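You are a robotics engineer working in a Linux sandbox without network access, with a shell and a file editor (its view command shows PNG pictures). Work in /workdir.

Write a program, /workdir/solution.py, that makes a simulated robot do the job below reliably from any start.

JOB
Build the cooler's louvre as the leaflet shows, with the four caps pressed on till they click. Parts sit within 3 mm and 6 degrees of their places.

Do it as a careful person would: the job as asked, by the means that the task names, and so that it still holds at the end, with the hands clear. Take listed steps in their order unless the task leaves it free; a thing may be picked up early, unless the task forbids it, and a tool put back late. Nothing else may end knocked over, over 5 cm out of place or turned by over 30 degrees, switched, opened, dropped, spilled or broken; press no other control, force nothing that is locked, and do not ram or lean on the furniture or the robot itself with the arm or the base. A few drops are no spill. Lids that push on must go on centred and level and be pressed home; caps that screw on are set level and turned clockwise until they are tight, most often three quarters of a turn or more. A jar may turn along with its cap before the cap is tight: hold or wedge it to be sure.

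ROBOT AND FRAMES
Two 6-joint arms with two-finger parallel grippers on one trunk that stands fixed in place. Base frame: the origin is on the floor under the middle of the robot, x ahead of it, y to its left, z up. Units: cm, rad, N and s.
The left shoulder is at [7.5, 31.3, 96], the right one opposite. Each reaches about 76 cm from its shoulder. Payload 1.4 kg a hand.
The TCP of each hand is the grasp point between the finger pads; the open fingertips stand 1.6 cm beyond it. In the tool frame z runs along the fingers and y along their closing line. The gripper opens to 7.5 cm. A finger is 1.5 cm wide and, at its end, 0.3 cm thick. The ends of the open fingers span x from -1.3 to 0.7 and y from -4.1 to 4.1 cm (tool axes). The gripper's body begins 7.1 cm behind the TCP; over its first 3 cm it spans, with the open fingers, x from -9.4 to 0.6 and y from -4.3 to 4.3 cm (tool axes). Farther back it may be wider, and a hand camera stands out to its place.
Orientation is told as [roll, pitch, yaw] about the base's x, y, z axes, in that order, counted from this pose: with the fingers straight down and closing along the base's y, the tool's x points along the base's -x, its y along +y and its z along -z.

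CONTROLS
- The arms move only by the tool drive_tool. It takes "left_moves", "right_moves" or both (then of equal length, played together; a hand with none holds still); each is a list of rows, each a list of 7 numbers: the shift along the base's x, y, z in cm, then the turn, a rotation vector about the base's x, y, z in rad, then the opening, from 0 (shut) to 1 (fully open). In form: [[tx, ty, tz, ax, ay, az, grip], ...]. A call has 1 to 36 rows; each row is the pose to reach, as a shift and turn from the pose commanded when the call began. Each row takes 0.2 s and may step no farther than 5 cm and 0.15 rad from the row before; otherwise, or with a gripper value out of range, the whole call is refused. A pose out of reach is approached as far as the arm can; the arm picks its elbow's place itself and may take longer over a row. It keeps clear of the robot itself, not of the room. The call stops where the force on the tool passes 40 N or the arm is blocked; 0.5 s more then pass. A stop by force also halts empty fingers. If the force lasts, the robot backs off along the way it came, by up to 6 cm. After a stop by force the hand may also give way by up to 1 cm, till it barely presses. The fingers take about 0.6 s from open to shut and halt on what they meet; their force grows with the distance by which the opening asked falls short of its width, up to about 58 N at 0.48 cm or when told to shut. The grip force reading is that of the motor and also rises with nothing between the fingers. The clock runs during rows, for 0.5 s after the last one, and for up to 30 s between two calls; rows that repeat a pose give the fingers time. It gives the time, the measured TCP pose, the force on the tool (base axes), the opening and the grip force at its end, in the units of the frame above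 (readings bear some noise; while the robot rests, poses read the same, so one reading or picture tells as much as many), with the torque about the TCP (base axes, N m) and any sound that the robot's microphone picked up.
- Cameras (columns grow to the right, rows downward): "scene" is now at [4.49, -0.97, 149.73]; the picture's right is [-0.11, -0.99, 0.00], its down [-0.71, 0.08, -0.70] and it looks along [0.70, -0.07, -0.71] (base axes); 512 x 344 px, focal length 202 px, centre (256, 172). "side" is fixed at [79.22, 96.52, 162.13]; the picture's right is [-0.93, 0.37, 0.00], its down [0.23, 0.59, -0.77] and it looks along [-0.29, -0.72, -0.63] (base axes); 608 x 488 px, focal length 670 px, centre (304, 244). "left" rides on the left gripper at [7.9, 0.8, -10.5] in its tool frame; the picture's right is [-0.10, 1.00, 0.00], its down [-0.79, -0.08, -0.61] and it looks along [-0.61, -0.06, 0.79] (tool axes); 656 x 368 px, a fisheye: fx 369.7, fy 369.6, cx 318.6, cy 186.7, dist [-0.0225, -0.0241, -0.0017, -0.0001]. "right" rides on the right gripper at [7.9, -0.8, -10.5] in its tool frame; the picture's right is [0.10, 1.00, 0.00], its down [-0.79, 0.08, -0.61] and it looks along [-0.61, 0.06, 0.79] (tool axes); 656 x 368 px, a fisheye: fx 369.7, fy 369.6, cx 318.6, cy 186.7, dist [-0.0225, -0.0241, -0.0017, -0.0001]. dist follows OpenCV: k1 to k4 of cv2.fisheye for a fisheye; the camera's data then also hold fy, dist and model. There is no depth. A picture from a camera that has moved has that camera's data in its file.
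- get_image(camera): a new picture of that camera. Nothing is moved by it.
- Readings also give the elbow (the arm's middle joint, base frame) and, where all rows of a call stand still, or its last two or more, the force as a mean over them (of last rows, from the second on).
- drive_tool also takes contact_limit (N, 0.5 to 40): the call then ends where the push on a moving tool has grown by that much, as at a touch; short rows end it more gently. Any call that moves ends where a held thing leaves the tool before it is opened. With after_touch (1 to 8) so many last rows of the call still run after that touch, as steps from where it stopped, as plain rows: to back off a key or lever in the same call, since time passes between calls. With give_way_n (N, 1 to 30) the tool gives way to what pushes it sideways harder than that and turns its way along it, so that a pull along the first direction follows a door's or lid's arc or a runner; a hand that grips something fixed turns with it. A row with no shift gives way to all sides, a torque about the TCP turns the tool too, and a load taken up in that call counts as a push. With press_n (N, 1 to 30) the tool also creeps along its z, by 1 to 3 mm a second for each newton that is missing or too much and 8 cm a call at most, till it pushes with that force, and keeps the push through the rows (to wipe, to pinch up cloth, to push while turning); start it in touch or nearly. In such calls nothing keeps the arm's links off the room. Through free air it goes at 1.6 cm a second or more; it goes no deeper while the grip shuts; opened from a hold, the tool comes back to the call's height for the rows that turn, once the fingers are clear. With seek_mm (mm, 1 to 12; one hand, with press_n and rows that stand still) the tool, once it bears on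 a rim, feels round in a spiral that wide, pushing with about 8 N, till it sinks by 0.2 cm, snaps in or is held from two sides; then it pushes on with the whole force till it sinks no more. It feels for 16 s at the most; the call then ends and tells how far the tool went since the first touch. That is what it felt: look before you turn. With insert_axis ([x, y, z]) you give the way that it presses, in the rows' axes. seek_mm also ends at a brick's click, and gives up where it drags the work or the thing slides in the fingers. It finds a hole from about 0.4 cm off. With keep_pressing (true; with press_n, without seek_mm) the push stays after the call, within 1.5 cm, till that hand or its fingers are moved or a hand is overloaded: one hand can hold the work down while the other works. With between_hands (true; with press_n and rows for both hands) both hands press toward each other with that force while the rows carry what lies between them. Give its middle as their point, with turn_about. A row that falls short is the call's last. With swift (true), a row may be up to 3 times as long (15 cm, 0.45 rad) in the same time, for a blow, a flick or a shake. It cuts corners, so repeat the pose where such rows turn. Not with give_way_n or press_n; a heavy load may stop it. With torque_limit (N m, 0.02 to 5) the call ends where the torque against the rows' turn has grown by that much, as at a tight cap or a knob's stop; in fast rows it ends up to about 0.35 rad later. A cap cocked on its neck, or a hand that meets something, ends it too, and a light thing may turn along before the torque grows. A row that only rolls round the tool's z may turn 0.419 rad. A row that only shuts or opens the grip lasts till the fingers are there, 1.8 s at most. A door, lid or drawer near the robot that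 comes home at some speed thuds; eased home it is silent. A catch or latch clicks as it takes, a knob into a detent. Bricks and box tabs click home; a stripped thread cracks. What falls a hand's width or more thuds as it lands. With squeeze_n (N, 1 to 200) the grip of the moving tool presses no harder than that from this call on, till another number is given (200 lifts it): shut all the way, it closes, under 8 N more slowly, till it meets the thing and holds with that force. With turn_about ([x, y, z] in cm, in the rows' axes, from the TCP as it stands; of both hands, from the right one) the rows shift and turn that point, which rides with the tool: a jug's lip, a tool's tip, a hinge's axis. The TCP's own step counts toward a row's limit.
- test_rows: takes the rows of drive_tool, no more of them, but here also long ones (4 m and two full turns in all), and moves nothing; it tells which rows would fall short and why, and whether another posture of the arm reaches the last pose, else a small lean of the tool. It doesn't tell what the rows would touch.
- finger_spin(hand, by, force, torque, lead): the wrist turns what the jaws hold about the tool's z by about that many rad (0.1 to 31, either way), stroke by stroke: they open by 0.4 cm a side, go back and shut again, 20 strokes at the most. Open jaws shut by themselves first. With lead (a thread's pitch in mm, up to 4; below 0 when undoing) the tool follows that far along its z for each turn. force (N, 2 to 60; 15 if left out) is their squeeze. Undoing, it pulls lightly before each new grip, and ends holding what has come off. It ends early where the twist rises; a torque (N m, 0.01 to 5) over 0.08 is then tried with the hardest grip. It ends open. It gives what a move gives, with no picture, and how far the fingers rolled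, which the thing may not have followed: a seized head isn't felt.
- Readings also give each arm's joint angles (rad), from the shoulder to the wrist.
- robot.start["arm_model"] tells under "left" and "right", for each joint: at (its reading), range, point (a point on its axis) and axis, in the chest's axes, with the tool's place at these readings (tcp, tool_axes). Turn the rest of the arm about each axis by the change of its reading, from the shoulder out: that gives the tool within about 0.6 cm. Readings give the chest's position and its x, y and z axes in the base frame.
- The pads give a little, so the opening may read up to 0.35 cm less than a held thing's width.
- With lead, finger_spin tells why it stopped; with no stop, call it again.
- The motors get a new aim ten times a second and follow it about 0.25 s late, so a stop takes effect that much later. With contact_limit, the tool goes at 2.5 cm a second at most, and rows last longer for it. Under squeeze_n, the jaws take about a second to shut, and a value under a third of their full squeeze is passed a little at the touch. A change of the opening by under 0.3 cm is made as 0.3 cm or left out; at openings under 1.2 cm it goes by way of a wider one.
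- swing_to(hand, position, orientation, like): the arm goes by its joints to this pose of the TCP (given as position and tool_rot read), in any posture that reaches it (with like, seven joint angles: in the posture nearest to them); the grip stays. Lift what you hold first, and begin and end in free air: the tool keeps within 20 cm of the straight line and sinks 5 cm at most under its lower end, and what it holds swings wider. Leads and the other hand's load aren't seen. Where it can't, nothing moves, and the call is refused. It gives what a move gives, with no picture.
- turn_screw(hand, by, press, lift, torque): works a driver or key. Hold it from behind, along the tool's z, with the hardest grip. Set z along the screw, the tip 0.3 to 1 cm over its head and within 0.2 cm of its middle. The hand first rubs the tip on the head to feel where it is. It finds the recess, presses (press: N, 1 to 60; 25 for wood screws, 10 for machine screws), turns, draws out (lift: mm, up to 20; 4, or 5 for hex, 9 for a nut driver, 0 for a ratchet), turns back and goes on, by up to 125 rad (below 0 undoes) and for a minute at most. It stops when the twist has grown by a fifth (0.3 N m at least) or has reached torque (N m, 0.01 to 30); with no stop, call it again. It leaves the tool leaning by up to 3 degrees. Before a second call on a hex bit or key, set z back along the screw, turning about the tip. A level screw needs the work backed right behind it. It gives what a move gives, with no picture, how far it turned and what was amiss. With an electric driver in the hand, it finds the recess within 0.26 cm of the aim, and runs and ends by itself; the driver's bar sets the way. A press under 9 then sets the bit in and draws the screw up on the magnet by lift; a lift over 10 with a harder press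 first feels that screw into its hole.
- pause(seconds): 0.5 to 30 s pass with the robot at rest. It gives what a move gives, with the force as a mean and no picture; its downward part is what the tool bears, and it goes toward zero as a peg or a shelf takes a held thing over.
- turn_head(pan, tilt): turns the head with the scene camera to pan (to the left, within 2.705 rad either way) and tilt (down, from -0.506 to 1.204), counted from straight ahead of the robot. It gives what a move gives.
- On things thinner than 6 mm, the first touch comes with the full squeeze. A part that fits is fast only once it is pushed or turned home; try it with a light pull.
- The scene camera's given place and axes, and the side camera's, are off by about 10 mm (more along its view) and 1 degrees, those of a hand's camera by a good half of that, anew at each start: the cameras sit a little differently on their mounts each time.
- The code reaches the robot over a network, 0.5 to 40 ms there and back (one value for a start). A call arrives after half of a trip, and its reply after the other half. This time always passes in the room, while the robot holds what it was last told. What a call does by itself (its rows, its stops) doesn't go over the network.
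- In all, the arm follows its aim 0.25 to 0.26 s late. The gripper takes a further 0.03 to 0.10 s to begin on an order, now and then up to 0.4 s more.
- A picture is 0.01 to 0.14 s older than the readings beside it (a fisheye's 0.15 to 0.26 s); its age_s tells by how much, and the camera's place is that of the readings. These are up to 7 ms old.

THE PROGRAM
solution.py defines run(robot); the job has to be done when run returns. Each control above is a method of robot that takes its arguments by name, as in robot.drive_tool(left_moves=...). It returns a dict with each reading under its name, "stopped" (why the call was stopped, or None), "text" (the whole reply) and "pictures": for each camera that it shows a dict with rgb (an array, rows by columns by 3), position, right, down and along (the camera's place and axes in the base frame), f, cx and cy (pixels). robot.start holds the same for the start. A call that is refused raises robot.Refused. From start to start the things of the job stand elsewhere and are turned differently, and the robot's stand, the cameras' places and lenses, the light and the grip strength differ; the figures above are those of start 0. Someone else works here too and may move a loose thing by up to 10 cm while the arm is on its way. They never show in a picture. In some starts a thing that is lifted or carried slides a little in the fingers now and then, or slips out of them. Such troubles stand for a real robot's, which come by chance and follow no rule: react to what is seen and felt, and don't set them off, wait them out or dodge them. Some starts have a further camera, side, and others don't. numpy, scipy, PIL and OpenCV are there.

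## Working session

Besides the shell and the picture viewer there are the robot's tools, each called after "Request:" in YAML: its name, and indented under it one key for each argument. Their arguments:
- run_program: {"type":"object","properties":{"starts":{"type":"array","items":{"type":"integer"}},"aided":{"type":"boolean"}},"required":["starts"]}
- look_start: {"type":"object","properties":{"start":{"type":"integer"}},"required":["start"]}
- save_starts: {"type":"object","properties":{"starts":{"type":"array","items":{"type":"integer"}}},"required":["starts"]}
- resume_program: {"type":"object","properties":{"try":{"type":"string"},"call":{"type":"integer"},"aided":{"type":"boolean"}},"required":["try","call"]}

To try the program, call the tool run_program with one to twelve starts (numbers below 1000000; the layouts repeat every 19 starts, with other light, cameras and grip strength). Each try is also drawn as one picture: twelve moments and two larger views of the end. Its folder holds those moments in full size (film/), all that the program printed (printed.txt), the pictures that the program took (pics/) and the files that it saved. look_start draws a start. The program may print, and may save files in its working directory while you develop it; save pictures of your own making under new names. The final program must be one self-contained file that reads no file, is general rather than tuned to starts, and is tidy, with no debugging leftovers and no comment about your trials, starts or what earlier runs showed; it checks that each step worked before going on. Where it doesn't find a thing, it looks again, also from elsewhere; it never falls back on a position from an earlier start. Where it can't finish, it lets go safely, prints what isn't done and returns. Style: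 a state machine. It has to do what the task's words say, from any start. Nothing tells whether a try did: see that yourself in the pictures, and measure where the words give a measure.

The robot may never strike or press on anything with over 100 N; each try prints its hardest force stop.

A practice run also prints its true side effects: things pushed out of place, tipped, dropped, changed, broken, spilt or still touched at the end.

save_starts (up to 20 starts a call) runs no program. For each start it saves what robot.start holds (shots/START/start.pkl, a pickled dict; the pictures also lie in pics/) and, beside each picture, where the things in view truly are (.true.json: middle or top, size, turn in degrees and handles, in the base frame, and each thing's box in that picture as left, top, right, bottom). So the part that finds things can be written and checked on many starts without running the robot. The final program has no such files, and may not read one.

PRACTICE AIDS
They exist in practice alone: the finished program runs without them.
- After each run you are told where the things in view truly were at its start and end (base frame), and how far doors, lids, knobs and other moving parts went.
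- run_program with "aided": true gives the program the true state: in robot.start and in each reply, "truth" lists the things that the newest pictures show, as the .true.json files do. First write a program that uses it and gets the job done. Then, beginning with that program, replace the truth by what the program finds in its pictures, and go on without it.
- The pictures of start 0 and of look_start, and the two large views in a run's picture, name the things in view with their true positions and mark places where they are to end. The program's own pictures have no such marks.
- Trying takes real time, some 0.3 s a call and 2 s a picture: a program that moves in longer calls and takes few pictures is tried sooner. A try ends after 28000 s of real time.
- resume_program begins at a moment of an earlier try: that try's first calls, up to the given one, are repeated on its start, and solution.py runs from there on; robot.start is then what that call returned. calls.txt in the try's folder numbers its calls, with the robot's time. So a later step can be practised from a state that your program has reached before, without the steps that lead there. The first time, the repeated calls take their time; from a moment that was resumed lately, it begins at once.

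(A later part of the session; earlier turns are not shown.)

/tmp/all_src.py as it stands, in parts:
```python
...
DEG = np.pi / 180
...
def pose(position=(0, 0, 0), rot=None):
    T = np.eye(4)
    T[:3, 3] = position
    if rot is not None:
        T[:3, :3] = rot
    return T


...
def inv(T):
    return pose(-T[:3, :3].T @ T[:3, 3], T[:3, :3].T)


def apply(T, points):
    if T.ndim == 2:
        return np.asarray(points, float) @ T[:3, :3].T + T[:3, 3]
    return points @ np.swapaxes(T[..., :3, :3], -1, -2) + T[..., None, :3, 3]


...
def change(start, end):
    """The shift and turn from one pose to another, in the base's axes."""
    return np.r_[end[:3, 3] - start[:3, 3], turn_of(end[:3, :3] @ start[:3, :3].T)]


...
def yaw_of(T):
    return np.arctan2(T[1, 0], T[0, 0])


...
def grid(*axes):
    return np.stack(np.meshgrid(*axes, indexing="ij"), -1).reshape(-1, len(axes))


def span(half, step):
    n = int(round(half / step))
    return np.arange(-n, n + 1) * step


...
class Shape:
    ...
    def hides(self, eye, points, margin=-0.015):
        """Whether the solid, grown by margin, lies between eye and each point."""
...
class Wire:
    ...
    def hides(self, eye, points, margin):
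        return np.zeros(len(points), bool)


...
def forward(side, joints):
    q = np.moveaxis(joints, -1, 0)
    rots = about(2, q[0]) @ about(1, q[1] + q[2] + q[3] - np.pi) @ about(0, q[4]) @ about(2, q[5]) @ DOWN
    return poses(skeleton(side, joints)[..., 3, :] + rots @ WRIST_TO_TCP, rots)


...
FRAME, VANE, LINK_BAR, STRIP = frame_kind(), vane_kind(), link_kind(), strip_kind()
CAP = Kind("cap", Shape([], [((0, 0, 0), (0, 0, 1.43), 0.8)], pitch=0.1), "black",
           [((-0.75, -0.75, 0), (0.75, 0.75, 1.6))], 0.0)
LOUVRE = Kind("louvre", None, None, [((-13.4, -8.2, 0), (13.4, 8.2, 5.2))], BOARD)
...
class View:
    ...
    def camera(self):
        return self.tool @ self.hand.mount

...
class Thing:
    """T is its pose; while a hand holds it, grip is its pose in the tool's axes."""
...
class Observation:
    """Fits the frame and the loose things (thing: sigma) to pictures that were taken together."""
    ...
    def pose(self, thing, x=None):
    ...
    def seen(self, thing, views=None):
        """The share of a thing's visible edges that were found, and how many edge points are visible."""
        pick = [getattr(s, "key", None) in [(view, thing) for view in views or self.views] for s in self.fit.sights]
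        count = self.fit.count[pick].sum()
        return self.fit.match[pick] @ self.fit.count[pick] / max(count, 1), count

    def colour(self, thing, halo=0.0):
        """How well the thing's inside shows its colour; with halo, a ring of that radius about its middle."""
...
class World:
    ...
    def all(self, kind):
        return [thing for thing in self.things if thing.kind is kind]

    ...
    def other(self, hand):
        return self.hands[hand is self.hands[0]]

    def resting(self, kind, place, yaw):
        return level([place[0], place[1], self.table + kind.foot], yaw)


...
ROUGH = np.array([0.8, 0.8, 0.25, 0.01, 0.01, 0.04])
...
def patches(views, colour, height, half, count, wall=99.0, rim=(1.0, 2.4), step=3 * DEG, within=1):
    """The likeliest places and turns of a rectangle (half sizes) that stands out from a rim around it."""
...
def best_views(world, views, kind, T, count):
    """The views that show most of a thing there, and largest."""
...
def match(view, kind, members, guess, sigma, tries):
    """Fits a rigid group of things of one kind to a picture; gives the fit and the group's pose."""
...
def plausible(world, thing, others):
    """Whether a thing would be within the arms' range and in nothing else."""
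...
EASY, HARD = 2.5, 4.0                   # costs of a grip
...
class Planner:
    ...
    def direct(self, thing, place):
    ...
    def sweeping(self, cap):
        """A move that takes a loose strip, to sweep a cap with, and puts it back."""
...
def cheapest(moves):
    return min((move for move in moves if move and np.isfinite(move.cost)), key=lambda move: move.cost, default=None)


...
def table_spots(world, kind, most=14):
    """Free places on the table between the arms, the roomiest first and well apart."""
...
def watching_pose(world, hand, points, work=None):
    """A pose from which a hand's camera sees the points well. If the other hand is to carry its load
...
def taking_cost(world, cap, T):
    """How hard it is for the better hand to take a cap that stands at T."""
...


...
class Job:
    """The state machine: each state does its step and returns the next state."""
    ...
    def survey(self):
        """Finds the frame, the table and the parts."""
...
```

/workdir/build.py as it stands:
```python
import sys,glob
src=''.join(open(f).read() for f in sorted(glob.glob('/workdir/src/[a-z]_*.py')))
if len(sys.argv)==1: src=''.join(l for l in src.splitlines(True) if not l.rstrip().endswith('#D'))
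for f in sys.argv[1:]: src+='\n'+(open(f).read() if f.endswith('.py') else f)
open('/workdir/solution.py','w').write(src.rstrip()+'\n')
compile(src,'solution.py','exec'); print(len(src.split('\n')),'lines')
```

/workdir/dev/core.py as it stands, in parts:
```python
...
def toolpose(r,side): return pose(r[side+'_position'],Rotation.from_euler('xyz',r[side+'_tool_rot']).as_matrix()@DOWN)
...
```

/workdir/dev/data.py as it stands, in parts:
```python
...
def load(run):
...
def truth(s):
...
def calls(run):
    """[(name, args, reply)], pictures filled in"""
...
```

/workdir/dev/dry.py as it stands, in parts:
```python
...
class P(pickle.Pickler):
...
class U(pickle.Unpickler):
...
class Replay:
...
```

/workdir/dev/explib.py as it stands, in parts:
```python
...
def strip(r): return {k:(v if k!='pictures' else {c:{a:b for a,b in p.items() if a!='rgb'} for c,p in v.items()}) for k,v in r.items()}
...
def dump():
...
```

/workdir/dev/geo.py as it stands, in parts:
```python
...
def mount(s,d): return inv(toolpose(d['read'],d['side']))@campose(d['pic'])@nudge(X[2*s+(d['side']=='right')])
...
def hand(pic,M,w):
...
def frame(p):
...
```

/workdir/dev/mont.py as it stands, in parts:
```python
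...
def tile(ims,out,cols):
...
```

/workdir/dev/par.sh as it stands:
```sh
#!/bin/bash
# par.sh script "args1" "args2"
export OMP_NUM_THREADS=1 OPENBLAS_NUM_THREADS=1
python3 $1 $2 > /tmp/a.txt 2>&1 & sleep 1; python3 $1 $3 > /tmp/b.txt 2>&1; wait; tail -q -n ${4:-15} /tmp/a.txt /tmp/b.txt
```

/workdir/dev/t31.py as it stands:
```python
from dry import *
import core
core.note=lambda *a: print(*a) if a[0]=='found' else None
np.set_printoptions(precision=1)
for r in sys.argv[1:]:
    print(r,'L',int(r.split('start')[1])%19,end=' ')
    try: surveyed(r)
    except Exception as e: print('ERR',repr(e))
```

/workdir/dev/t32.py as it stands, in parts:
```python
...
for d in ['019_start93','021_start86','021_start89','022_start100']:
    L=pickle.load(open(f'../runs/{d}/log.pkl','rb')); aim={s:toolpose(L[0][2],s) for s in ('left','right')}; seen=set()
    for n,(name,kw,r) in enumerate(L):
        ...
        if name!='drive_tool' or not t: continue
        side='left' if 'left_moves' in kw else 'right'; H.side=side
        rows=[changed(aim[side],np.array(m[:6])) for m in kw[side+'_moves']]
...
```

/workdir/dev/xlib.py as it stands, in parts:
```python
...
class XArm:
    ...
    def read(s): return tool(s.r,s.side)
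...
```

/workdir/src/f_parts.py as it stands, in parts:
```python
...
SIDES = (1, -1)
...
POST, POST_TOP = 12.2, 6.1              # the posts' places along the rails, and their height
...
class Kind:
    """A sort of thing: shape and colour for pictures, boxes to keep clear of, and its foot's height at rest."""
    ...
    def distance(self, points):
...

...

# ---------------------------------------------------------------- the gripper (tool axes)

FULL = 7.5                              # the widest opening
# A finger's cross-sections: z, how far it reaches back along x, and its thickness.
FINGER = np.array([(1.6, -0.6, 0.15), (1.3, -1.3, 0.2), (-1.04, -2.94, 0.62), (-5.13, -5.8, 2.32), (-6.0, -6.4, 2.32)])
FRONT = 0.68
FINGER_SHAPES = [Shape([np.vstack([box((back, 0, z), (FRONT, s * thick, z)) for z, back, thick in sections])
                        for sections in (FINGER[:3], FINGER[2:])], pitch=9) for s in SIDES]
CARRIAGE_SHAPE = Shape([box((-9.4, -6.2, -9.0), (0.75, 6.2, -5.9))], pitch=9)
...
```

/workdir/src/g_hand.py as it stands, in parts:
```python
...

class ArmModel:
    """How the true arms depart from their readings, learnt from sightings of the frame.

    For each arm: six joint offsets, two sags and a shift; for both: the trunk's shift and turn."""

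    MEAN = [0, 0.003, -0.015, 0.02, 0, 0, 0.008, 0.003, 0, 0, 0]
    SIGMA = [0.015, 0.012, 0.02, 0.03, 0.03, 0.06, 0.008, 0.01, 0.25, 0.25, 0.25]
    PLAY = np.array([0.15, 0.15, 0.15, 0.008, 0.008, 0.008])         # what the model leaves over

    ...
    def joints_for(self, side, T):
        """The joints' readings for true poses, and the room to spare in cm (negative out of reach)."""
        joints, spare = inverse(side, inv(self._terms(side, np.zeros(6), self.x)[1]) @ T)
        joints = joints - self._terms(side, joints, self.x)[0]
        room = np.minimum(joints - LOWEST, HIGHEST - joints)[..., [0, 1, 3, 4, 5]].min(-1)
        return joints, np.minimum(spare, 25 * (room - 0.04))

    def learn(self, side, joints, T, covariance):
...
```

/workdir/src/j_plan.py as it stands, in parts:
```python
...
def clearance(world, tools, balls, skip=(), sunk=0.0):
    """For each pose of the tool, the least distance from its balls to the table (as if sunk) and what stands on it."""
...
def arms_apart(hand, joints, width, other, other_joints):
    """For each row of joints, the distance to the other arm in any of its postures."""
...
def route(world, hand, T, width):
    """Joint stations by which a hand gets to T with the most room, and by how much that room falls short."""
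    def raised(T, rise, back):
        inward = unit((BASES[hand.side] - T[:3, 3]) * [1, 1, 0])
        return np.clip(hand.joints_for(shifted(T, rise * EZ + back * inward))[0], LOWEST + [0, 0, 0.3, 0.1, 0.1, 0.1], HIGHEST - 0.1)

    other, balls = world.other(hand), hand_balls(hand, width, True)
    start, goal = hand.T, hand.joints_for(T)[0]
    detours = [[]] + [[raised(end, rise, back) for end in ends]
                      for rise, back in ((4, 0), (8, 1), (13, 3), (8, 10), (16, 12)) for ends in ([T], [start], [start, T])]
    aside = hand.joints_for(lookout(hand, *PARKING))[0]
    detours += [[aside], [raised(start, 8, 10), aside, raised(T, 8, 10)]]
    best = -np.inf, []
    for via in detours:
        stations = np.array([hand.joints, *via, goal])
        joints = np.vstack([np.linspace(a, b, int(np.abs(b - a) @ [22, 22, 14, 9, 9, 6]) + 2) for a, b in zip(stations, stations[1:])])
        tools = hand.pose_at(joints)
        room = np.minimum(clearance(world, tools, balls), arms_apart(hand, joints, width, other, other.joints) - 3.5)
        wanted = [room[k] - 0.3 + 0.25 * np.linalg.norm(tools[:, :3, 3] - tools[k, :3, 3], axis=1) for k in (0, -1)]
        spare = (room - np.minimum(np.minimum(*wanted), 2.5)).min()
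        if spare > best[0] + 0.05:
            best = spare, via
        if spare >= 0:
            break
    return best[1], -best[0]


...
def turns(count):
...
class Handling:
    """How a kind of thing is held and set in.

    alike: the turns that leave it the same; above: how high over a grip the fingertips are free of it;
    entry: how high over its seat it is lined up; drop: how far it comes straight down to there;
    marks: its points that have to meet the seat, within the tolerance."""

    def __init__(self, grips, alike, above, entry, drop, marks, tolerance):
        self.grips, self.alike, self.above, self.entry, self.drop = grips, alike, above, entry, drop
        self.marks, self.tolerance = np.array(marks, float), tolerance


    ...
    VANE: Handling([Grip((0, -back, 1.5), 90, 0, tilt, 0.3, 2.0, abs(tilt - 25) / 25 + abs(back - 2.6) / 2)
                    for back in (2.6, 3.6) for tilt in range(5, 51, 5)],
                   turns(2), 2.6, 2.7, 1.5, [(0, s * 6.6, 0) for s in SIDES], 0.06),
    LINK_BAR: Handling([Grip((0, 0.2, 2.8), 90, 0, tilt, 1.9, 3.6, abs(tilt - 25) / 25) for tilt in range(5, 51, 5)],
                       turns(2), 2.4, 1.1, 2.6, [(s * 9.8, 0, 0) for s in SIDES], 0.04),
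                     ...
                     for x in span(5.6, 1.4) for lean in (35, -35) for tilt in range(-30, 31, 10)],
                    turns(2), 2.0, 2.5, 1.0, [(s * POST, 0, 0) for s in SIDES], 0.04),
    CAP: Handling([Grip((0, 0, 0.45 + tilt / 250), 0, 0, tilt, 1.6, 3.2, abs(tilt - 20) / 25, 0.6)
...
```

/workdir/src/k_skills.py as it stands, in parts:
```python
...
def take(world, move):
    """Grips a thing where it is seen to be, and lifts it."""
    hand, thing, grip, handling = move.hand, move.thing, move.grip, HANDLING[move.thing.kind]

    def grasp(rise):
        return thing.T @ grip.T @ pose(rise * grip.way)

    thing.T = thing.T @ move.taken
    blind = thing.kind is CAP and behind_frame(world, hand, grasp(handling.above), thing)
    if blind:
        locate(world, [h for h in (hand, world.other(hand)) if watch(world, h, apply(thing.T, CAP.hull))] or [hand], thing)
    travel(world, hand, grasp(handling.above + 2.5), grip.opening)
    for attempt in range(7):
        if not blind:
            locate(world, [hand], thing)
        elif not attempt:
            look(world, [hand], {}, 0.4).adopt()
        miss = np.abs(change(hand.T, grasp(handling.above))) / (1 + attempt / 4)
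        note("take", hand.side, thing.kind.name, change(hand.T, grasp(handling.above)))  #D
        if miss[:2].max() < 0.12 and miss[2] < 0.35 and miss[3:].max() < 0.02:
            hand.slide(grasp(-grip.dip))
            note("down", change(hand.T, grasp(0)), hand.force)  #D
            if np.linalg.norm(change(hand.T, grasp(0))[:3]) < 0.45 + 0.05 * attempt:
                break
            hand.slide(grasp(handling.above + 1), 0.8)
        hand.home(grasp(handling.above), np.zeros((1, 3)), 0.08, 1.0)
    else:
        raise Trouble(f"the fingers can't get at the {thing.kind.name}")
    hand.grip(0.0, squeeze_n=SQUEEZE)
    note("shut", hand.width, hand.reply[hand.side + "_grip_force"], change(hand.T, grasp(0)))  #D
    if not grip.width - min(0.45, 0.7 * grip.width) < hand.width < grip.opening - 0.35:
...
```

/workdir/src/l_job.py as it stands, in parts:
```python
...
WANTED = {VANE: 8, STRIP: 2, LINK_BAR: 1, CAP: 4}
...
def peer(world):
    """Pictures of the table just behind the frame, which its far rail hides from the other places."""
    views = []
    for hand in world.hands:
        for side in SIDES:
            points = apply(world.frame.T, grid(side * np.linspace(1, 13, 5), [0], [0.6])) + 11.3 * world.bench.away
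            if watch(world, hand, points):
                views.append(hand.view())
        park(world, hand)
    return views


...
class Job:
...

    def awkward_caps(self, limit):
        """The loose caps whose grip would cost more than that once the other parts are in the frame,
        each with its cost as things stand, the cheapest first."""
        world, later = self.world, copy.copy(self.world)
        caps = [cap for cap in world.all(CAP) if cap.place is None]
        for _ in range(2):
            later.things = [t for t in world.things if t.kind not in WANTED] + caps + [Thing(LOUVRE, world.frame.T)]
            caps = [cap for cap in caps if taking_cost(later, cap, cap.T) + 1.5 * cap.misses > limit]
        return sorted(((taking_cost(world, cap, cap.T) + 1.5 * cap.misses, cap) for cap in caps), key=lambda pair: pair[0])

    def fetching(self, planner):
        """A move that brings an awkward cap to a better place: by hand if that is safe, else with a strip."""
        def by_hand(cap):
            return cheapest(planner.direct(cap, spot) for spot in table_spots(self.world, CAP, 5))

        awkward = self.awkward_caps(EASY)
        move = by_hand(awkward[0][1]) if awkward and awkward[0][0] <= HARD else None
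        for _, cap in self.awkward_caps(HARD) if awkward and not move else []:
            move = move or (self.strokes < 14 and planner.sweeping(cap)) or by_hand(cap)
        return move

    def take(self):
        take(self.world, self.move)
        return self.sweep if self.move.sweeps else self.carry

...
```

```bash
cd /workdir/dev; cat > t33.py <<'EOF'
from core import *
import re
for d in sys.argv[1:]:
    L=pickle.load(open(f'../runs/{d}/log.pkl','rb')); print(d)
    for l in open(f'../runs/{d}/notes.txt'):
        m=re.match(r'\[(\d+)\] shut (\S+)',l)
        if m and float(m[2])<0.4:
            n=int(m[1]); side='left' if 'left_moves' in L[n][1] else 'right'
            T=[toolpose(L[k][2],side) for k in (n-1,n,n+1)]
            print(n,side,change(T[0],T[1])[:3].round(2),change(T[1],T[2]).round(2),np.array(L[n+1][1][side+'_moves'])[-1,:3].round(2))
EOF
python3 t33.py 022_start96 022_start101; cd ..; python3 dev/zoom.py 2>&1 | head -3; cat dev/zoom.py; awk -F'[][]' '$2>=60 && $2<=142' runs/022_start96/notes.txt | grep -v "STATE\|look" | cut -c1-150
```

```text
022_start96
150 left [ 0.26 -0.07  0.29] [ 0.02 -0.05  0.02 -0.   -0.   -0.  ] [0. 0. 0.]
221 left [ 0.01 -0.1  -0.1 ] [-0.34 -0.04  3.23 -0.01  0.02  0.  ] [ 0.06 -0.08  3.93]
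244 left [-0.09  0.08 -0.14] [-0.36 -0.06  3.43 -0.01  0.01  0.  ] [-0.15  0.14  3.9 ]
281 left [ 0.06  0.01 -0.04] [-0.4  -0.15  3.21 -0.01  0.01 -0.  ] [0.03 0.12 3.85]
328 left [ 0.04  0.05 -0.1 ] [-0.44 -0.18  3.42 -0.01  0.02  0.  ] [-0.03  0.02  3.92]
356 left [-0.06 -0.06 -0.17] [-0.5  -0.16  3.32 -0.01  0.01  0.  ] [-0.1  -0.01  3.83]
386 left [-0.05 -0.03 -0.15] [-0.23 -0.19  3.14 -0.01  0.01  0.  ] [-0.1   0.    3.83]
409 left [-0.03 -0.09 -0.29] [-0.34 -0.08  3.15 -0.01  0.01  0.  ] [ 0.   -0.14  3.88]
443 left [ 0.   -0.04 -0.14] [-0.33 -0.07  3.18 -0.01  0.01  0.  ] [ 0.07 -0.04  3.79]
022_start101
127 left [-0.06 -0.03 -0.1 ] [-0.37 -0.05  3.24 -0.    0.02 -0.  ] [-0.03  0.01  3.85]
188 left [ 0.03 -0.08 -0.02] [-0.33  0.    3.26 -0.    0.02 -0.  ] [-0.06 -0.04  3.88]
218 left [ 0.04 -0.05 -0.03] [-0.42 -0.05  3.15 -0.01  0.02  0.  ] [-0.01  0.02  3.89]
243 left [ 0.02 -0.04 -0.02] [-0.37  0.01  2.97 -0.    0.02 -0.  ] [-0.01  0.01  3.73]
266 left [-0.2  -0.02 -0.15] [-0.42 -0.09  3.2  -0.01  0.02  0.  ] [-0.1   0.01  3.76]
293 left [-0.05 -0.01 -0.12] [-0.33  0.09  3.    0.    0.02  0.  ] [0.02 0.05 3.79]
317 left [-0.1  -0.04 -0.28] [-0.45  0.09  3.09 -0.    0.02  0.  ] [-0.05 -0.    3.66]
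349 left [-0.04 -0.02 -0.1 ] [-0.28  0.04  3.18  0.    0.02  0.  ] [0.04 0.04 3.84]
Traceback (most recent call last):
  File "/workdir/dev/zoom.py", line 25, in <module>
    tile(ims,'/tmp/m.png',4)
from off import *
def zoom(seen,pts,half=22,s=7):
    ims=[]
    for v in seen.views:
        for P in pts:
            c=v.picture.project(apply(inv(seen.tool(v)@v.hand.mount),P))
            if not v.picture.inside(c,0): continue
            x0,y0=np.round(c).astype(int)-half
            raw=cv2.copyMakeBorder((255*(v.picture.rgb[...,::-1]/255)**.7).astype(np.uint8),99,99,99,99,0)[y0+99:y0+99+2*half,x0+99:x0+99+2*half]
            a=cv2.resize(raw,None,fx=s,fy=s,interpolation=cv2.INTER_CUBIC); b=a.copy()
            for x in seen.fit.sights:
                if x.used and x.picture is v.picture:
                    for u in x.pixels(x.outline(seen.fit.sights,5000)[0]):
                        i,j=np.round((u-[x0,y0]+.5)*s-.5).astype(int)
                        if 0<=i<len(a) and 0<=j<len(a): b[j:j+2,i:i+2]=(0,255,0) if x.key[1] is seen.world.frame else (0,0,255)
            ims.append(np.vstack([a[::-1,::-1],b[::-1,::-1]]))
    return ims
if __name__=='__main__':
    ims=[]
    for n in sys.argv[2:]:
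        W,V,loose=snapshot(sys.argv[1],int(n)); t=list(loose)[0]; seen=Observation(W,V,loose); T=seen.pose(t)
        print(n,step_of(inv(W.frame.T)@T))
        pts={STRIP:[(-12.2,0,0),(12.2,0,0)],VANE:[(0,-6.6,1),(0,6.6,1)],LINK_BAR:[(-9.8,0,0),(9.8,0,0)],CAP:[(0,0,0)]}[t.kind]
        ims+=zoom(seen,apply(T,pts))
    tile(ims,'/tmp/m.png',4)
[62] sweep cap [6.02 0.43 0.  ] True tip [ 5.94  0.39 -0.09] True [ 0.4  0.9 -1. ]
[66] sweep cap [6.02 0.66 0.  ] True tip [ 5.82 -0.03  2.84] True [ 0.6 -0.8 -0.4]
[66] STROKE inf [66.08  2.61] 8.86 -82.54 6.00 75.00
[69] sweep cap [-0.02 -0.11  0.  ] True tip [-1.47 -0.1   3.85] True [2.9 3.8 0.1]
[75] sweep cap [-0.02 -0.11  0.  ] True tip [-1.87  0.2   1.76] True [ 0.  -0.2  0.2]
[80] sweep cap [ 0.02 -0.09  0.  ] True tip [-1.5   0.2   0.14] True [ 1.1  1.3 -1.3]
[88] sweep cap [ 2.   -1.82  0.  ] True tip [ 2.22 -0.16  0.06] True [ 0.9  0.6 -0.6]
[92] sweep cap [ 2.17 -0.09  0.  ] True tip [ 2.35 -0.55  3.14] True [-0.2  0.4 -1. ]
[92] STROKE inf [66.28  0.44] 6.82 -82.54 4.50 75.00
[95] sweep cap [0.07 0.05 0.  ] True tip [-1.63 -0.18  3.92] True [ 1.6  0.3 -1. ]
[101] sweep cap [-0.02  0.02  0.  ] True tip [-1.55  0.1   1.61] True [ 3.9  2.  -0.6]
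[106] sweep cap [0.03 0.02 0.  ] True tip [-1.91  0.02  0.25] True [1.1 0.5 0.3]
[115] sweep cap [ 1.3 -1.9  0. ] True tip [ 2.07 -0.21 -0.15] True [ 3.3  2.  -1.2]
[119] sweep cap [ 2.11 -0.02  0.  ] True tip [ 2.24 -0.62  3.37] True [-1.9 -0.6 -1. ]
[124] home 1 [0.12 0.05 0.02]
[126] line keeper strip [-0.17 -0.15 -0.14  0.01  0.   -0.01] [ 0.8  0.3 -0.8]
[127] lower 1.41 [-0.08  0.14  0.79  0.01  0.   -0.  ] [ 0.9  0.2 -1.6]
[128] lower 0.46 [-0.05  0.01  0.21  0.    0.    0.  ] [0.6 0.1 0. ]
[129] lower 0.00 [-0.08 -0.11 -0.06 -0.    0.    0.  ] [ 0.   0.9 -0.4]
[131] IN [-0.13 -0.21 -0.07 -0.    0.   -0.  ] [ 0.   0.9 -0.4]
[135] LEFT keeper strip [-0.03 -0.06 -0.05 -0.01  0.    0.  ]
[135] MOVE cap left 2.94 lean 0 tilt 51.00 [66.53 -1.65] [39.5 -4. ] False
[142] take left cap [ 0.09  0.39 -2.47 -0.   -0.   -0.01]
```

```bash
cd /workdir/dev; cat > t34.py <<'EOF'
from dry import *
import core
run=sys.argv[1]; kept=[]
ts=core.take_stock
def ts2(w,v): kept[:]=v; return ts(w,v)
core.take_stock=ts2
J=Job(Replay(run)); J.survey(); W=J.world
for h in W.hands: h.robot=h.reply=None
for v in kept+[h.first_view for h in W.hands]: v.picture._responses={}; v.picture._likeness={}
with open('/tmp/sv.pkl','wb') as f: P(f).dump((W,kept))
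print(len(kept),W.frame.T[:3,3],yaw_of(W.frame.T)/DEG)
tile([(255*(v.picture.rgb[::-1,::-1,::-1]/255)**.7).astype(np.uint8).copy() for v in kept[8:12]],'/tmp/m.png',2)
EOF
python3 t34.py 022_start102; python3 -c "
from core import *
print(truth(7)['press cap'],truth(7)['louvre frame'])" | cut -c1-900
```

```text
20 [55.141 -2.994 73.62 ] -94.29667015476365
[{'name': 'press cap', 'centre': [68.9, -35.5, 75.8], 'size': [1.6, 1.6, 1.6], 'yaw': -121.0, 'tilt': 0, 'foot_top_z': [75.0, 76.6]}, {'name': 'press cap', 'centre': [61.3, -51.8, 75.8], 'size': [1.6, 1.6, 1.6], 'yaw': 52.0, 'tilt': 0, 'foot_top_z': [75.0, 76.6]}, {'name': 'press cap', 'centre': [78.4, -43.4, 75.8], 'size': [1.6, 1.6, 1.6], 'yaw': -166.0, 'tilt': 0, 'foot_top_z': [75.0, 76.6]}] [{'name': 'louvre frame', 'centre': [57.5, -2.8, 78.6], 'size': [26.8, 16.4, 6.1], 'yaw': -92.0, 'tilt': 0, 'foot_top_z': [75.6, 81.7]}]
```

View /tmp/m.png

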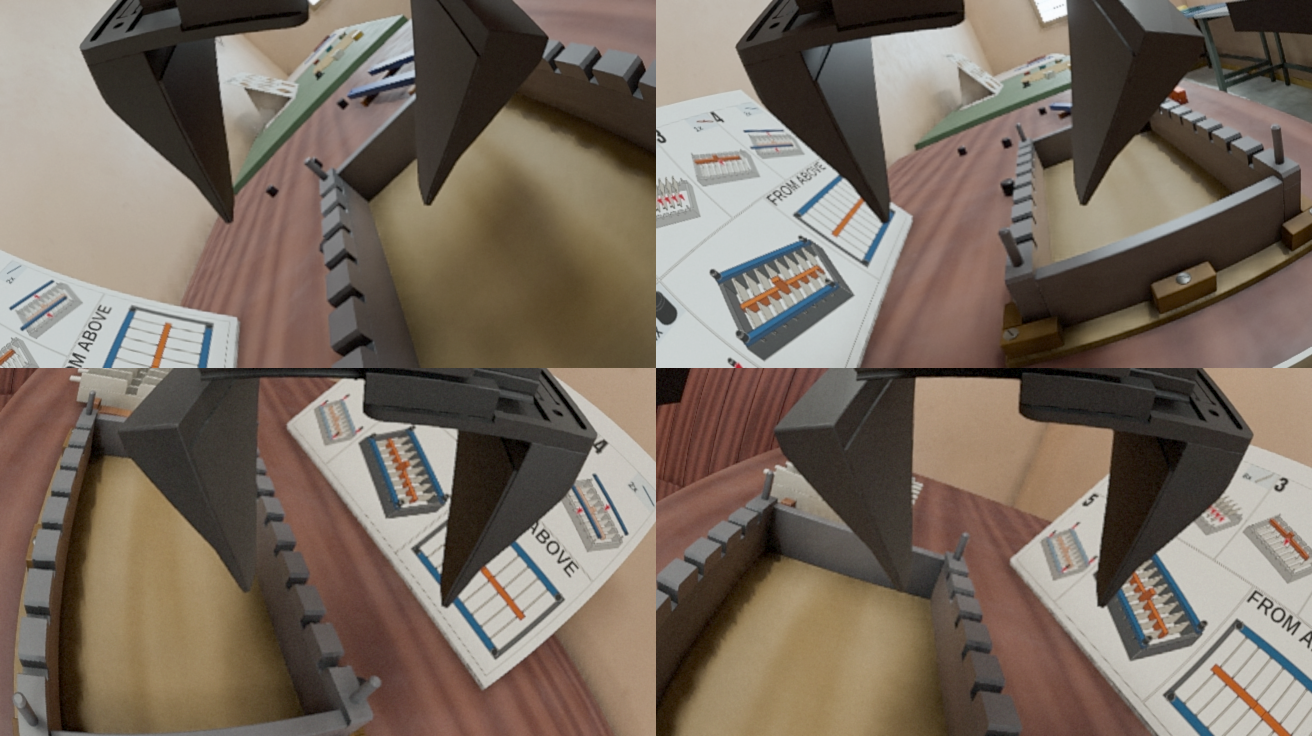

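```bash
cd /workdir/dev; cat > t35.py <<'EOF'
from dry import *
W,V=U(open('/tmp/sv.pkl','rb')).load(); B=inv(W.frame.T)
within = (W.bench.inside > 0.8) & (W.bench.leaflet > -0.5)
for n in (8,9,10,11):
    v=V[n]; print(n,'eye',apply(B,v.camera[:3,3]).round(1))
    for p,y in patches([v], "black", W.table + 0.8, (0.7, 0.7), 12, step=4, within=within):
        t=Thing(CAP,W.resting(CAP,p,0)); q=apply(B,t.T[:3,3])
        if abs(q[0])<16 and 8<abs(q[1])<14:
            ch=best_views(W,V,CAP,t.T,3); s=Observation(W,ch,{t:ROUGH},anchored=False,wide=.4) if ch else None
            print('  ',q.round(1),plausible(W,t,[]),[V.index(c) for c in ch],s and (apply(B,s.pose(t)[:3,3]),s.seen(t),s.colour(t),s.colour(t,1.8)))
for h in W.hands:
  for y,z in((11.3,.6),(10.5,0),(10,-.4)):
    for xs in ((-13,-5),(-4,4),(5,13),(-13,13)):
        pts=apply(W.frame.T,grid(np.linspace(*xs,5),[0],[z]))+y*W.bench.away
        T=watching_pose(W,h,pts)
        if T is None: print(h.side,y,xs,None); continue
        e=apply(B@T,h.mount[:3,3]); print(h.side,y,xs,e.round(1),1-FRAME.shape.hides(e,apply(B,pts),0).mean())
EOF
python3 t35.py
```

```text
8 eye [-13.4   0.7  11.8]
   [ 8.3 10.3 -0.6] True [9, 10, 8] (array([10.378, 10.833, -0.683]), (np.float64(0.7498845906601739), np.int64(97)), np.float64(0.8685212510504893), np.float64(0.0))
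   [12.3 10.2 -0.6] False [18, 10, 4] (array([11.298,  9.453, -0.592]), (np.float64(0.9262503385543823), np.int64(15)), 0.0, np.float64(0.09357601120358422))
   [ -0.2 -10.8  -0.6] True [10, 16, 7] (array([ 0.534, -8.543, -0.719]), (np.float64(0.6938939502162318), np.int64(155)), np.float64(0.0002169340629788006), np.float64(0.0))
   [ 4.2 10.4 -0.6] True [9] (array([ 7.137, 10.137,  0.081]), (np.float64(0.7879975438117981), np.int64(60)), np.float64(0.8623047686414793), np.float64(0.0))
   [  4.2 -10.9  -0.6] True [16, 7, 5] (array([ 2.165, -7.444, -0.227]), (np.float64(0.777660839441346), np.int64(41)), 0.0, np.float64(0.0))
9 eye [-27.6   3.4  13.2]
   [10.6 10.9 -0.6] True [9] (array([10.544, 10.853, -0.692]), (np.float64(0.7917652130126953), np.int64(69)), np.float64(0.8700362904928625), np.float64(0.0))
   [ 1.1  9.  -0.6] False [9] (array([ 1.137,  8.969, -0.6  ]), (np.float64(0.0), np.int64(0)), 0.0, np.float64(0.0))
   [-2.9  8.7 -0.6] False [] None
   [  1.  -11.1  -0.6] True [16, 7, 3] (array([ 2.617, -7.539, -0.133]), (np.float64(0.6198148727416992), np.int64(60)), 0.0, np.float64(0.02584337041928218))
   [ -2.5 -11.4  -0.6] True [10, 12, 3] (array([-2.276, -7.581, -0.178]), (np.float64(0.6419677079892626), np.int64(51)), 0.0, np.float64(0.018298969513946963))
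   [-5.7  9.3 -0.6] False [9] (array([-5.626,  9.055, -0.594]), (np.float64(0.2771327495574951), np.int64(8)), 0.0, np.float64(0.0))
   [  5.1 -11.2  -0.6] True [7, 16, 5] (array([ 5.195, -7.41 , -0.248]), (np.float64(0.9765078702143261), np.int64(28)), 0.0, np.float64(0.0422835380770266))
10 eye [16.9 -3.8 18.1]
   [-6.2 10.  -0.6] False [9] (array([-6.146,  9.989, -0.618]), (np.float64(0.03780457377433777), np.int64(42)), np.float64(0.0), np.float64(0.0))
   [-2.5  9.9 -0.6] False [9, 11] (array([-2.417,  9.778, -0.563]), (np.float64(0.7136508645834746), np.int64(27)), 0.0, np.float64(0.0))
   [-9.8 10.6 -0.6] True [9] (array([-8.924,  8.931, -0.562]), (np.float64(0.8848834037780762), np.int64(18)), 0.0, np.float64(0.0))
   [ 1.1  9.8 -0.6] False [9] (array([ 1.066,  9.825, -0.604]), (np.float64(0.10681816190481186), np.int64(27)), np.float64(0.0), np.float64(0.0))
   [ 9.6  8.8 -0.6] False [9] (array([ 9.573,  8.801, -0.6  ]), (np.float64(0.0), np.int64(0)), 0.0, np.float64(0.5))
   [ 1.2 -8.3 -0.6] False [7, 16, 3] (array([ 2.107, -7.102, -0.534]), (np.float64(0.9725629091262817), np.int64(7)), 0.0, np.float64(0.0))
   [ 4.4 -8.  -0.6] False [13, 7, 16] (array([ 4.363, -7.993, -0.641]), (np.float64(0.30977462382196524), np.int64(139)), np.float64(0.1573448170721531), np.float64(0.027871130357703403))
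   [ 6.8  9.  -0.6] False [9] (array([ 6.751,  8.99 , -0.6  ]), (np.float64(0.0), np.int64(0)), 0.0, np.float64(0.34105429479054045))
   [ 8.  -8.2 -0.6] False [13, 7, 16] (array([10.101, -7.141, -0.532]), (np.float64(0.971571683883667), np.int64(9)), 0.0, np.float64(0.03436819447771362))
11 eye [12.7  1.1 13. ]
   [-11.   10.1  -0.6] False [9] (array([-9.518,  8.864, -0.439]), (np.float64(0.1732862889766693), np.int64(25)), 0.0, np.float64(0.0038887374103069305))
   [-7.  10.  -0.6] False [9] (array([-7.038,  9.851, -0.619]), (np.float64(0.07110206037759781), np.int64(35)), np.float64(0.0), np.float64(0.0))
   [-2.9  9.5 -0.6] False [11, 9] (array([-2.912,  9.467, -0.6  ]), (np.float64(0.0), np.int64(0)), 0.0, np.float64(0.0))
   [ -2.6 -10.2  -0.6] False [10, 12, 3] (array([-2.255, -7.538, -0.22 ]), (np.float64(0.5827424170509461), np.int64(62)), 0.0, np.float64(0.002790569638212522))
   [ -6.7 -10.1  -0.6] False [3, 12, 7] (array([-6.986, -8.248, -0.418]), (np.float64(0.3429234360539636), np.int64(172)), np.float64(0.2037685519422997), np.float64(0.0559321790933609))
left 11.3 (-13, -5) [-16.2  -1.7  15.4] 1.0
left 11.3 (-4, 4) [-13.1   0.3  12.8] 1.0
left 11.3 (5, 13) [-10.9   1.   11.7] 1.0
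left 11.3 (-13, 13) [-15.6  -1.8  15.1] 1.0
left 10.5 (-13, -5) [-20.7   1.   20. ] 1.0
left 10.5 (-4, 4) [-15.5   3.3  12.2] 1.0
left 10.5 (5, 13) [-9.9  3.4 14.8] 1.0
left 10.5 (-13, 13) [-18.4   1.9  14.5] 1.0
left 10 (-13, -5) [-22.7   3.8  19.6] 1.0
left 10 (-4, 4) [-20.    6.5  14.1] 1.0
left 10 (5, 13) [-8.   5.1 17.3] 1.0
left 10 (-13, 13) [-20.    6.5  14.1] 1.0
right 11.3 (-13, -5) [10.3  1.1 12.9] 1.0
right 11.3 (-4, 4) [ 9.  -0.5 15.4] 1.0
right 11.3 (5, 13) [18.5 -3.7 18.1] 1.0
right 11.3 (-13, 13) [21.7 -7.4 22.4] 1.0
right 10.5 (-13, -5) [10.5  4.8 14.5] 1.0
right 10.5 (-4, 4) [15.8  2.2 17.5] 1.0
right 10.5 (5, 13) [24.8  2.2 17.5] 1.0
right 10.5 (-13, 13) [15.8  2.2 17.5] 1.0
right 10 (-13, -5) [10.5  4.3 14.1] 1.0
right 10 (-4, 4) [10.9  3.6 16.4] 1.0
right 10 (5, 13) [30.2  5.2 11.9] 1.0
right 10 (-13, 13) [21.2  5.2 11.9] 1.0
```

```bash
cd /workdir/dev; cat > t36.py <<'EOF'
from core import *
import glob
ims=[]
for a in sys.argv[1:]:
    r,n=a.split(':'); L=calls(f'/workdir/runs/{r}'); n=int(n)
    while L[n][0]!='get_image': n+=1
    p=list(L[n][2]['pictures'].values())[0]; ims.append((255*(p['rgb'][::-1,::-1,::-1]/255)**.7).astype(np.uint8).copy())
tile(ims,'/tmp/m.png',2)
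EOF
python3 t36.py 022_start96:403 022_start96:436 022_start100:706 022_start100:709
```

```text
(no output)
```

View /tmp/m.png

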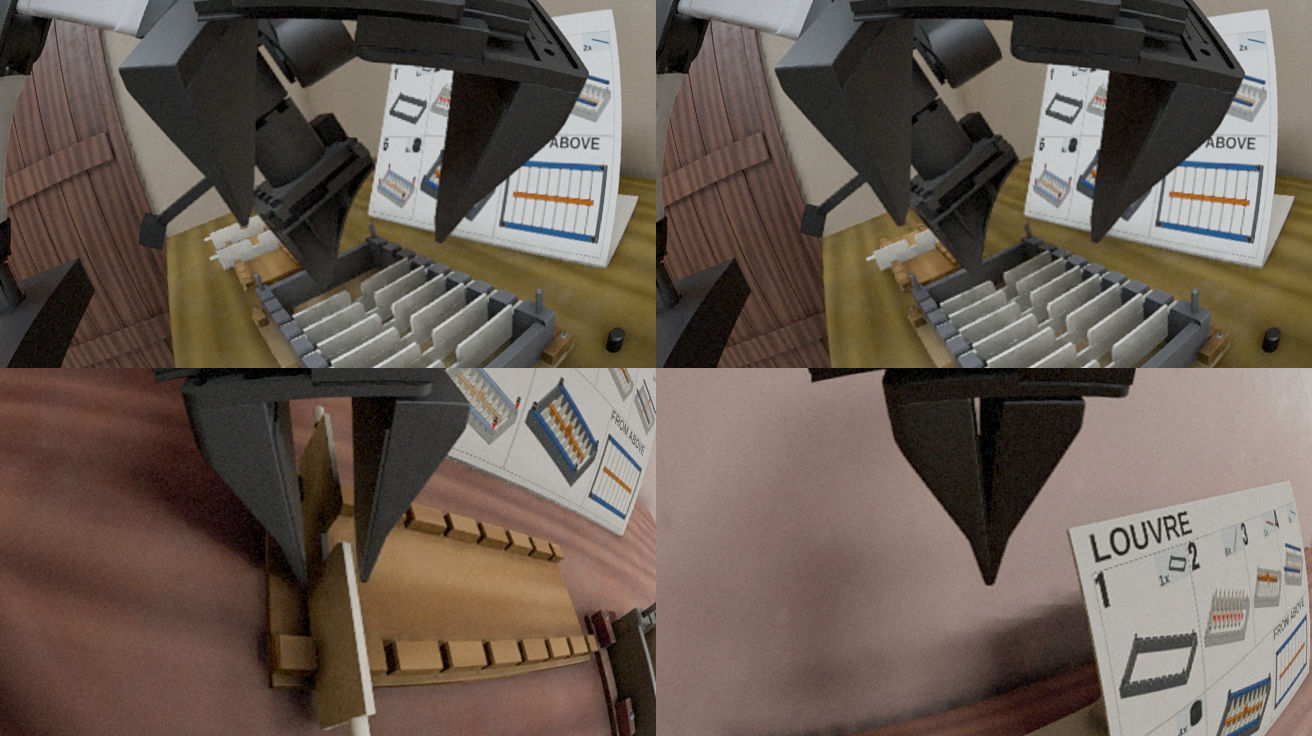

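```bash
cd /workdir/dev; cat > e1.py <<'EOF'
from sub import *
sub('src/f_parts.py','''

# ---------------------------------------------------------------- the gripper''','''TRUNK = Kind("robot's trunk", None, None, [((-20, -60, 60), (16.2, 60, 86.4)), ((-6, -6, 86), (6, 6, 150))] +
             [((0, s * 23.7, 86), (12.4, s * 36.3, 98.2)) for s in SIDES], 0.0)


# ---------------------------------------------------------------- the gripper''')
sub('src/f_parts.py','''FRONT = 0.68
''','''FRONT = 0.68
CAMERA = np.array([8.4, 0.0, -12.6])    # the middle of its housing
''')
sub('src/g_hand.py','''class ArmModel:''','''def off_trunk(T):
    """The room between the hand's camera and the robot's trunk, for poses of the tool as they are read."""
    return TRUNK.distance(apply(T, CAMERA[None]).reshape(-1, 3)).reshape(T.shape[:-2]) - 2.3


class ArmModel:''')
sub('src/g_hand.py','''        return joints, np.minimum(spare, 25 * (room - 0.04))
''','''        return joints, np.min([spare, 25 * (room - 0.04), off_trunk(forward(side, joints)) - 0.8], axis=0)
''')
sub('src/j_plan.py','''        room = np.minimum(clearance(world, tools, balls), arms_apart(hand, joints, width, other, other.joints) - 3.5)
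''','''        room = np.min([clearance(world, tools, balls), arms_apart(hand, joints, width, other, other.joints) - 3.5,
                       off_trunk(forward(hand.side, joints))], axis=0)
''')
sub('src/j_plan.py','''for back in (2.6, 3.6) for tilt in range(5, 51, 5)],
                   turns(2), 2.6, 2.7, 1.5, [(0, s * 6.6, 0) for s in SIDES], 0.06),''','''for back in (2.6, 3.6, -2.6) for tilt in range(-10, 51, 5)],
                   turns(2), 2.6, 2.7, 1.5, [(0, s * 6.6, 0) for s in SIDES], 0.06, slack=0.5),''')
sub('src/j_plan.py','''abs(tilt - 25) / 25) for tilt in range(5, 51, 5)],''','''abs(tilt - 25) / 25) for tilt in range(-10, 51, 5)],''')
sub('src/j_plan.py','''[(s * POST, 0, 0) for s in SIDES], 0.04),''','''[(s * POST, 0, 0) for s in SIDES], 0.04, slack=0.2),''')
sub('src/j_plan.py','''    marks: its points that have to meet the seat, within the tolerance."""

    def __init__(self, grips, alike, above, entry, drop, marks, tolerance):''','''    marks: its points that have to meet the seat, within the tolerance; slack: how far along it a grip may be off."""

    def __init__(self, grips, alike, above, entry, drop, marks, tolerance, slack=0.0):''')
sub('src/j_plan.py','''self.marks, self.tolerance = np.array(marks, float), tolerance''','''self.marks, self.tolerance, self.slack = np.array(marks, float), tolerance, slack''')
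sub('src/k_skills.py','''    thing.T = thing.T @ move.taken
''','''    def off(rise):
        shift, angles = np.split(change(hand.T, grasp(rise)), 2)
        return np.r_[np.maximum(np.abs(shift @ thing.T[:3, :3]) - handling.slack * thing.kind.axis, 0), np.abs(angles)]

    thing.T = thing.T @ move.taken
''')
sub('src/k_skills.py','''miss = np.abs(change(hand.T, grasp(handling.above))) / (1 + attempt / 4)''','''miss = off(handling.above) / (1 + attempt / 4)''')
sub('src/k_skills.py','''np.linalg.norm(change(hand.T, grasp(0))[:3]) < 0.45''','''np.linalg.norm(off(0)[:3]) < 0.45''')
sub('src/l_job.py','''        for side in SIDES:
            points = apply(world.frame.T, grid(side * np.linspace(1, 13, 5), [0], [0.6])) + 11.3 * world.bench.away
''','''        for middle in (-9, 0, 9):
            points = apply(world.frame.T, grid(middle + span(4, 2), [0], [-0.4])) + 10 * world.bench.away
''')
EOF
python3 e1.py; sed -i "/if a=='7'/,+2d" dry2.py; cat dry2.py | head -5; python3 t31.py 022_start100 | cut -c1-100;  ./par.sh dry2.py "5 0 1 2 3 4 6" "9 10 11 12 13 17 18"
```

```text
from dry import *
for a in sys.argv[1:]:
    W=surveyed(a) if 'start' in a else layout(a); t0=time.time(); J=job(W); J.strokes=0; out=[]
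    for t in W.things: t.misses=0
    import core
022_start100 L 5 found [8, 2, 1, 4] [ 73.7 -24.7]q0.93/240 c0.89 [ 58.9 -47.3]q0.89/254 c0.92 [ 38.7
5 4 vR0.5 vR0.5 vR0.6 vR0.6 vR0.9 vL2.0 vL2.1 vL2.3 lR1.3 kR4.2/35 kR5.2/35 cR0.7 cR0.6 cR0.9 cR2.0 LEFT 0 17
0 4 kR11.7/-35(61,-32)> kR11.7/-35(61,-32)> kR11.7/-35(61,-32)> kR11.7/-35(61,-32)> kR11.7/-35(61,-32)> kR11.7/-35(61,-32)> kR11.7/-35(61,-32)> kR11.7/-35(61,-32)> kR11.7/-35(61,-32)> kR11.7/-35(61,-32)> kR11.7/-35(61,-32)> kR11.7/-35(61,-32)> kR11.7/-35(61,-32)> kR11.7/-35(61,-32)> cR7.9/-10(67,-18)> vL2.6 vL1.5 vL1.3 vL1.0 vL0.8 vL0.6 vL0.6 vL0.6 lR1.5 kR4.9/-35 kR4.4/-35 cL1.2 cR1.2 cR1.2 cR1.5 LEFT 0 300
1 4 kR6.2(59,-23)> ~4.7/6.0 ~8.3/6.0 vL0.6 vL0.5 vL0.5 vL0.5 vL0.5 vL0.5 vL0.5 vL0.5 lL1.7 kR6.1/-35 kR4.7/-35 cL0.9 cR1.5 cR1.2 cR1.5 LEFT 0 55
2 4 vR3.7 vL1.6 vL1.4 vL1.2 vL0.9 vL0.7 vL0.5 vL0.5 lR1.2 kR4.8/-35 kR4.6/-35 cR2.2 cR1.8 cR2.0 cR1.9 LEFT 0 26
3 4 vL3.3 vR0.1 vL3.3 vR0.1 vL3.3 vR0.1 vL3.3 vR0.2 vL2.3 vL1.7 vL1.5 vL1.3 lR1.0 kR4.5/-35 kR4.8/-35 cR1.4 cR0.6 cR0.8 cR0.6 LEFT 0 31
4 4 cL2.7(65,-3)> vL0.7 vL0.5 vL0.5 vL0.5 vL0.5 vL0.5 vL0.5 vL0.5 lR1.9 kR5.1/-35 kR2.3 cL0.9 cL0.6 cR1.1 cR1.5 LEFT 0 45
6 4 kR6.5(57,-38)> ~4.8/6.0 ~5.0/7.5 vL2.7 vR0.2 vL1.7 vL1.4 vL1.0 vL0.8 vL0.5 vL0.5 vL0.5 lR1.2 kR4.6/35 kR4.0 cL1.5 cR1.4 cR1.4 cR1.5 LEFT 0 44
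9 4 vL0.8 vL0.5 vL0.5 vL0.5 vL0.5 vL0.5 vL0.5 vL0.5 lR1.9 kR5.3/-35 kR2.2 cL1.2 cR1.4 cR1.1 cR1.1 LEFT 0 21
10 4 kR9.6/-35(60,-40)> ~6.3/6.0 cR2.8(70,-10)> vR1.7 vR1.5 vR1.8 vL1.6 vL1.4 vL1.2 vL1.0 vL0.9 lR1.2 kR4.5/-35 kR4.4/-35 cL1.6 cR0.9 cR1.1 cR0.6 LEFT 0 38
11 4 kR7.3(53,-34)> ~6.1/9.0 vL2.3 vL1.3 vL1.0 vL0.8 vL0.5 vL0.5 vL0.5 vL0.5 lR1.5 kR5.2/35 kR4.7/-35 cL1.0 cR1.1 cR1.3 cR1.6 LEFT 0 34
12 4 cR1.8(68,-13)> vL1.5 vL1.1 vL0.9 vL0.7 vL0.5 vL0.5 vL0.5 vL0.5 lR1.2 kR4.4/-35 kR2.1 cL1.0 cR1.1 cR0.9 cR1.2 LEFT 0 27
13 4 kR7.5(52,-26)> ~5.8/6.0 cL1.8(69,10)> vL1.2 vL0.9 vL0.7 vL0.5 vL0.5 vL0.5 vL0.5 vL0.5 lR1.7 kR5.2/-35 kR2.4 cL1.0 cL0.6 cR1.2 cR0.7 LEFT 0 47
17 4 kR9.0(60,-31)> ~7.1/4.5 ~5.2/4.5 cR3.7(72,-8)> vL4.2 vL1.6 vL1.3 vL1.0 vL0.8 vL0.6 vL0.5 vL0.5 lR1.6 kR4.9/-35 kR4.4/-35 cL1.2 cR1.1 cR1.6 cR1.8 LEFT 0 58
18 4 kR7.0(51,-44)> ~6.3/6.0 cR1.9(70,-12)> vR1.0 vR1.5 vR2.2 vL2.9 vL1.6 vL1.3 vL1.1 vL0.9 lR1.0 kR4.5/-35 kR3.4 cR1.5 cR0.7 cR0.9 cR1.0 LEFT 0 42
```

```bash
cd /workdir/dev; cat > e1.py <<'EOF'
from sub import *
cut('src/l_job.py','    def awkward_caps','    def take(self)','''    def awkward_caps(self, limit):
        """The loose caps whose grip would cost more than that once the other parts are in the frame,
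        each with its cost as things stand (with a strip that is in use put back), the cheapest first."""
        world, now, later = self.world, copy.copy(self.world), copy.copy(self.world)
        now.things = world.things + ([Thing(STRIP, self.move.place.T)] if self.move else [])
        caps = [cap for cap in world.all(CAP) if cap.place is None]
        for _ in range(2):
            later.things = [t for t in world.things if t.kind not in WANTED] + caps + [Thing(LOUVRE, world.frame.T)]
            caps = [cap for cap in caps if taking_cost(later, cap, cap.T) + 1.5 * cap.misses > limit]
        return sorted(((taking_cost(now, cap, cap.T) + 1.5 * cap.misses, cap) for cap in caps), key=lambda pair: pair[0])

    def fetching(self, planner):
        """A move that brings an awkward cap to a better place: by hand if that is safe, else with a strip."""
        def by_hand(cap):
            return cheapest(planner.direct(cap, spot) for spot in table_spots(self.world, CAP, 5))

        awkward = self.awkward_caps(EASY)
        move = by_hand(awkward[0][1]) if awkward and awkward[0][0] <= HARD else None
        for cost, cap in self.awkward_caps(HARD) if awkward and not move else []:
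            move = move or (cost > HARD and self.strokes < 14 and planner.sweeping(cap)) or by_hand(cap)
        return move

''')
EOF
python3 e1.py;  ./par.sh dry2.py "0" "17"; cd ..; python3 build.py dev/rec.py
```

```text
0 4 kR11.7/-35(61,-32)> kR11.7/-35(61,-32)> kR11.7/-35(61,-32)> kR11.7/-35(61,-32)> kR11.7/-35(61,-32)> kR11.7/-35(61,-32)> kR11.7/-35(61,-32)> kR11.7/-35(61,-32)> kR11.7/-35(61,-32)> kR11.7/-35(61,-32)> kR11.7/-35(61,-32)> kR11.7/-35(61,-32)> kR11.7/-35(61,-32)> kR11.7/-35(61,-32)> cR7.9/-10(67,-18)> vL2.6 vL1.5 vL1.3 vL1.0 vL0.8 vL0.6 vL0.6 vL0.6 lR1.5 kR4.9/-35 kR4.4/-35 cL1.2 cR1.2 cR1.2 cR1.5 LEFT 0 296
17 4 kR9.0(60,-31)> ~7.1/4.5 ~5.2/4.5 cR3.7(72,-8)> vL4.2 vL1.6 vL1.3 vL1.0 vL0.8 vL0.6 vL0.5 vL0.5 lR1.6 kR4.9/-35 kR4.4/-35 cL1.2 cR1.1 cR1.6 cR1.8 LEFT 0 44
2271 lines
```

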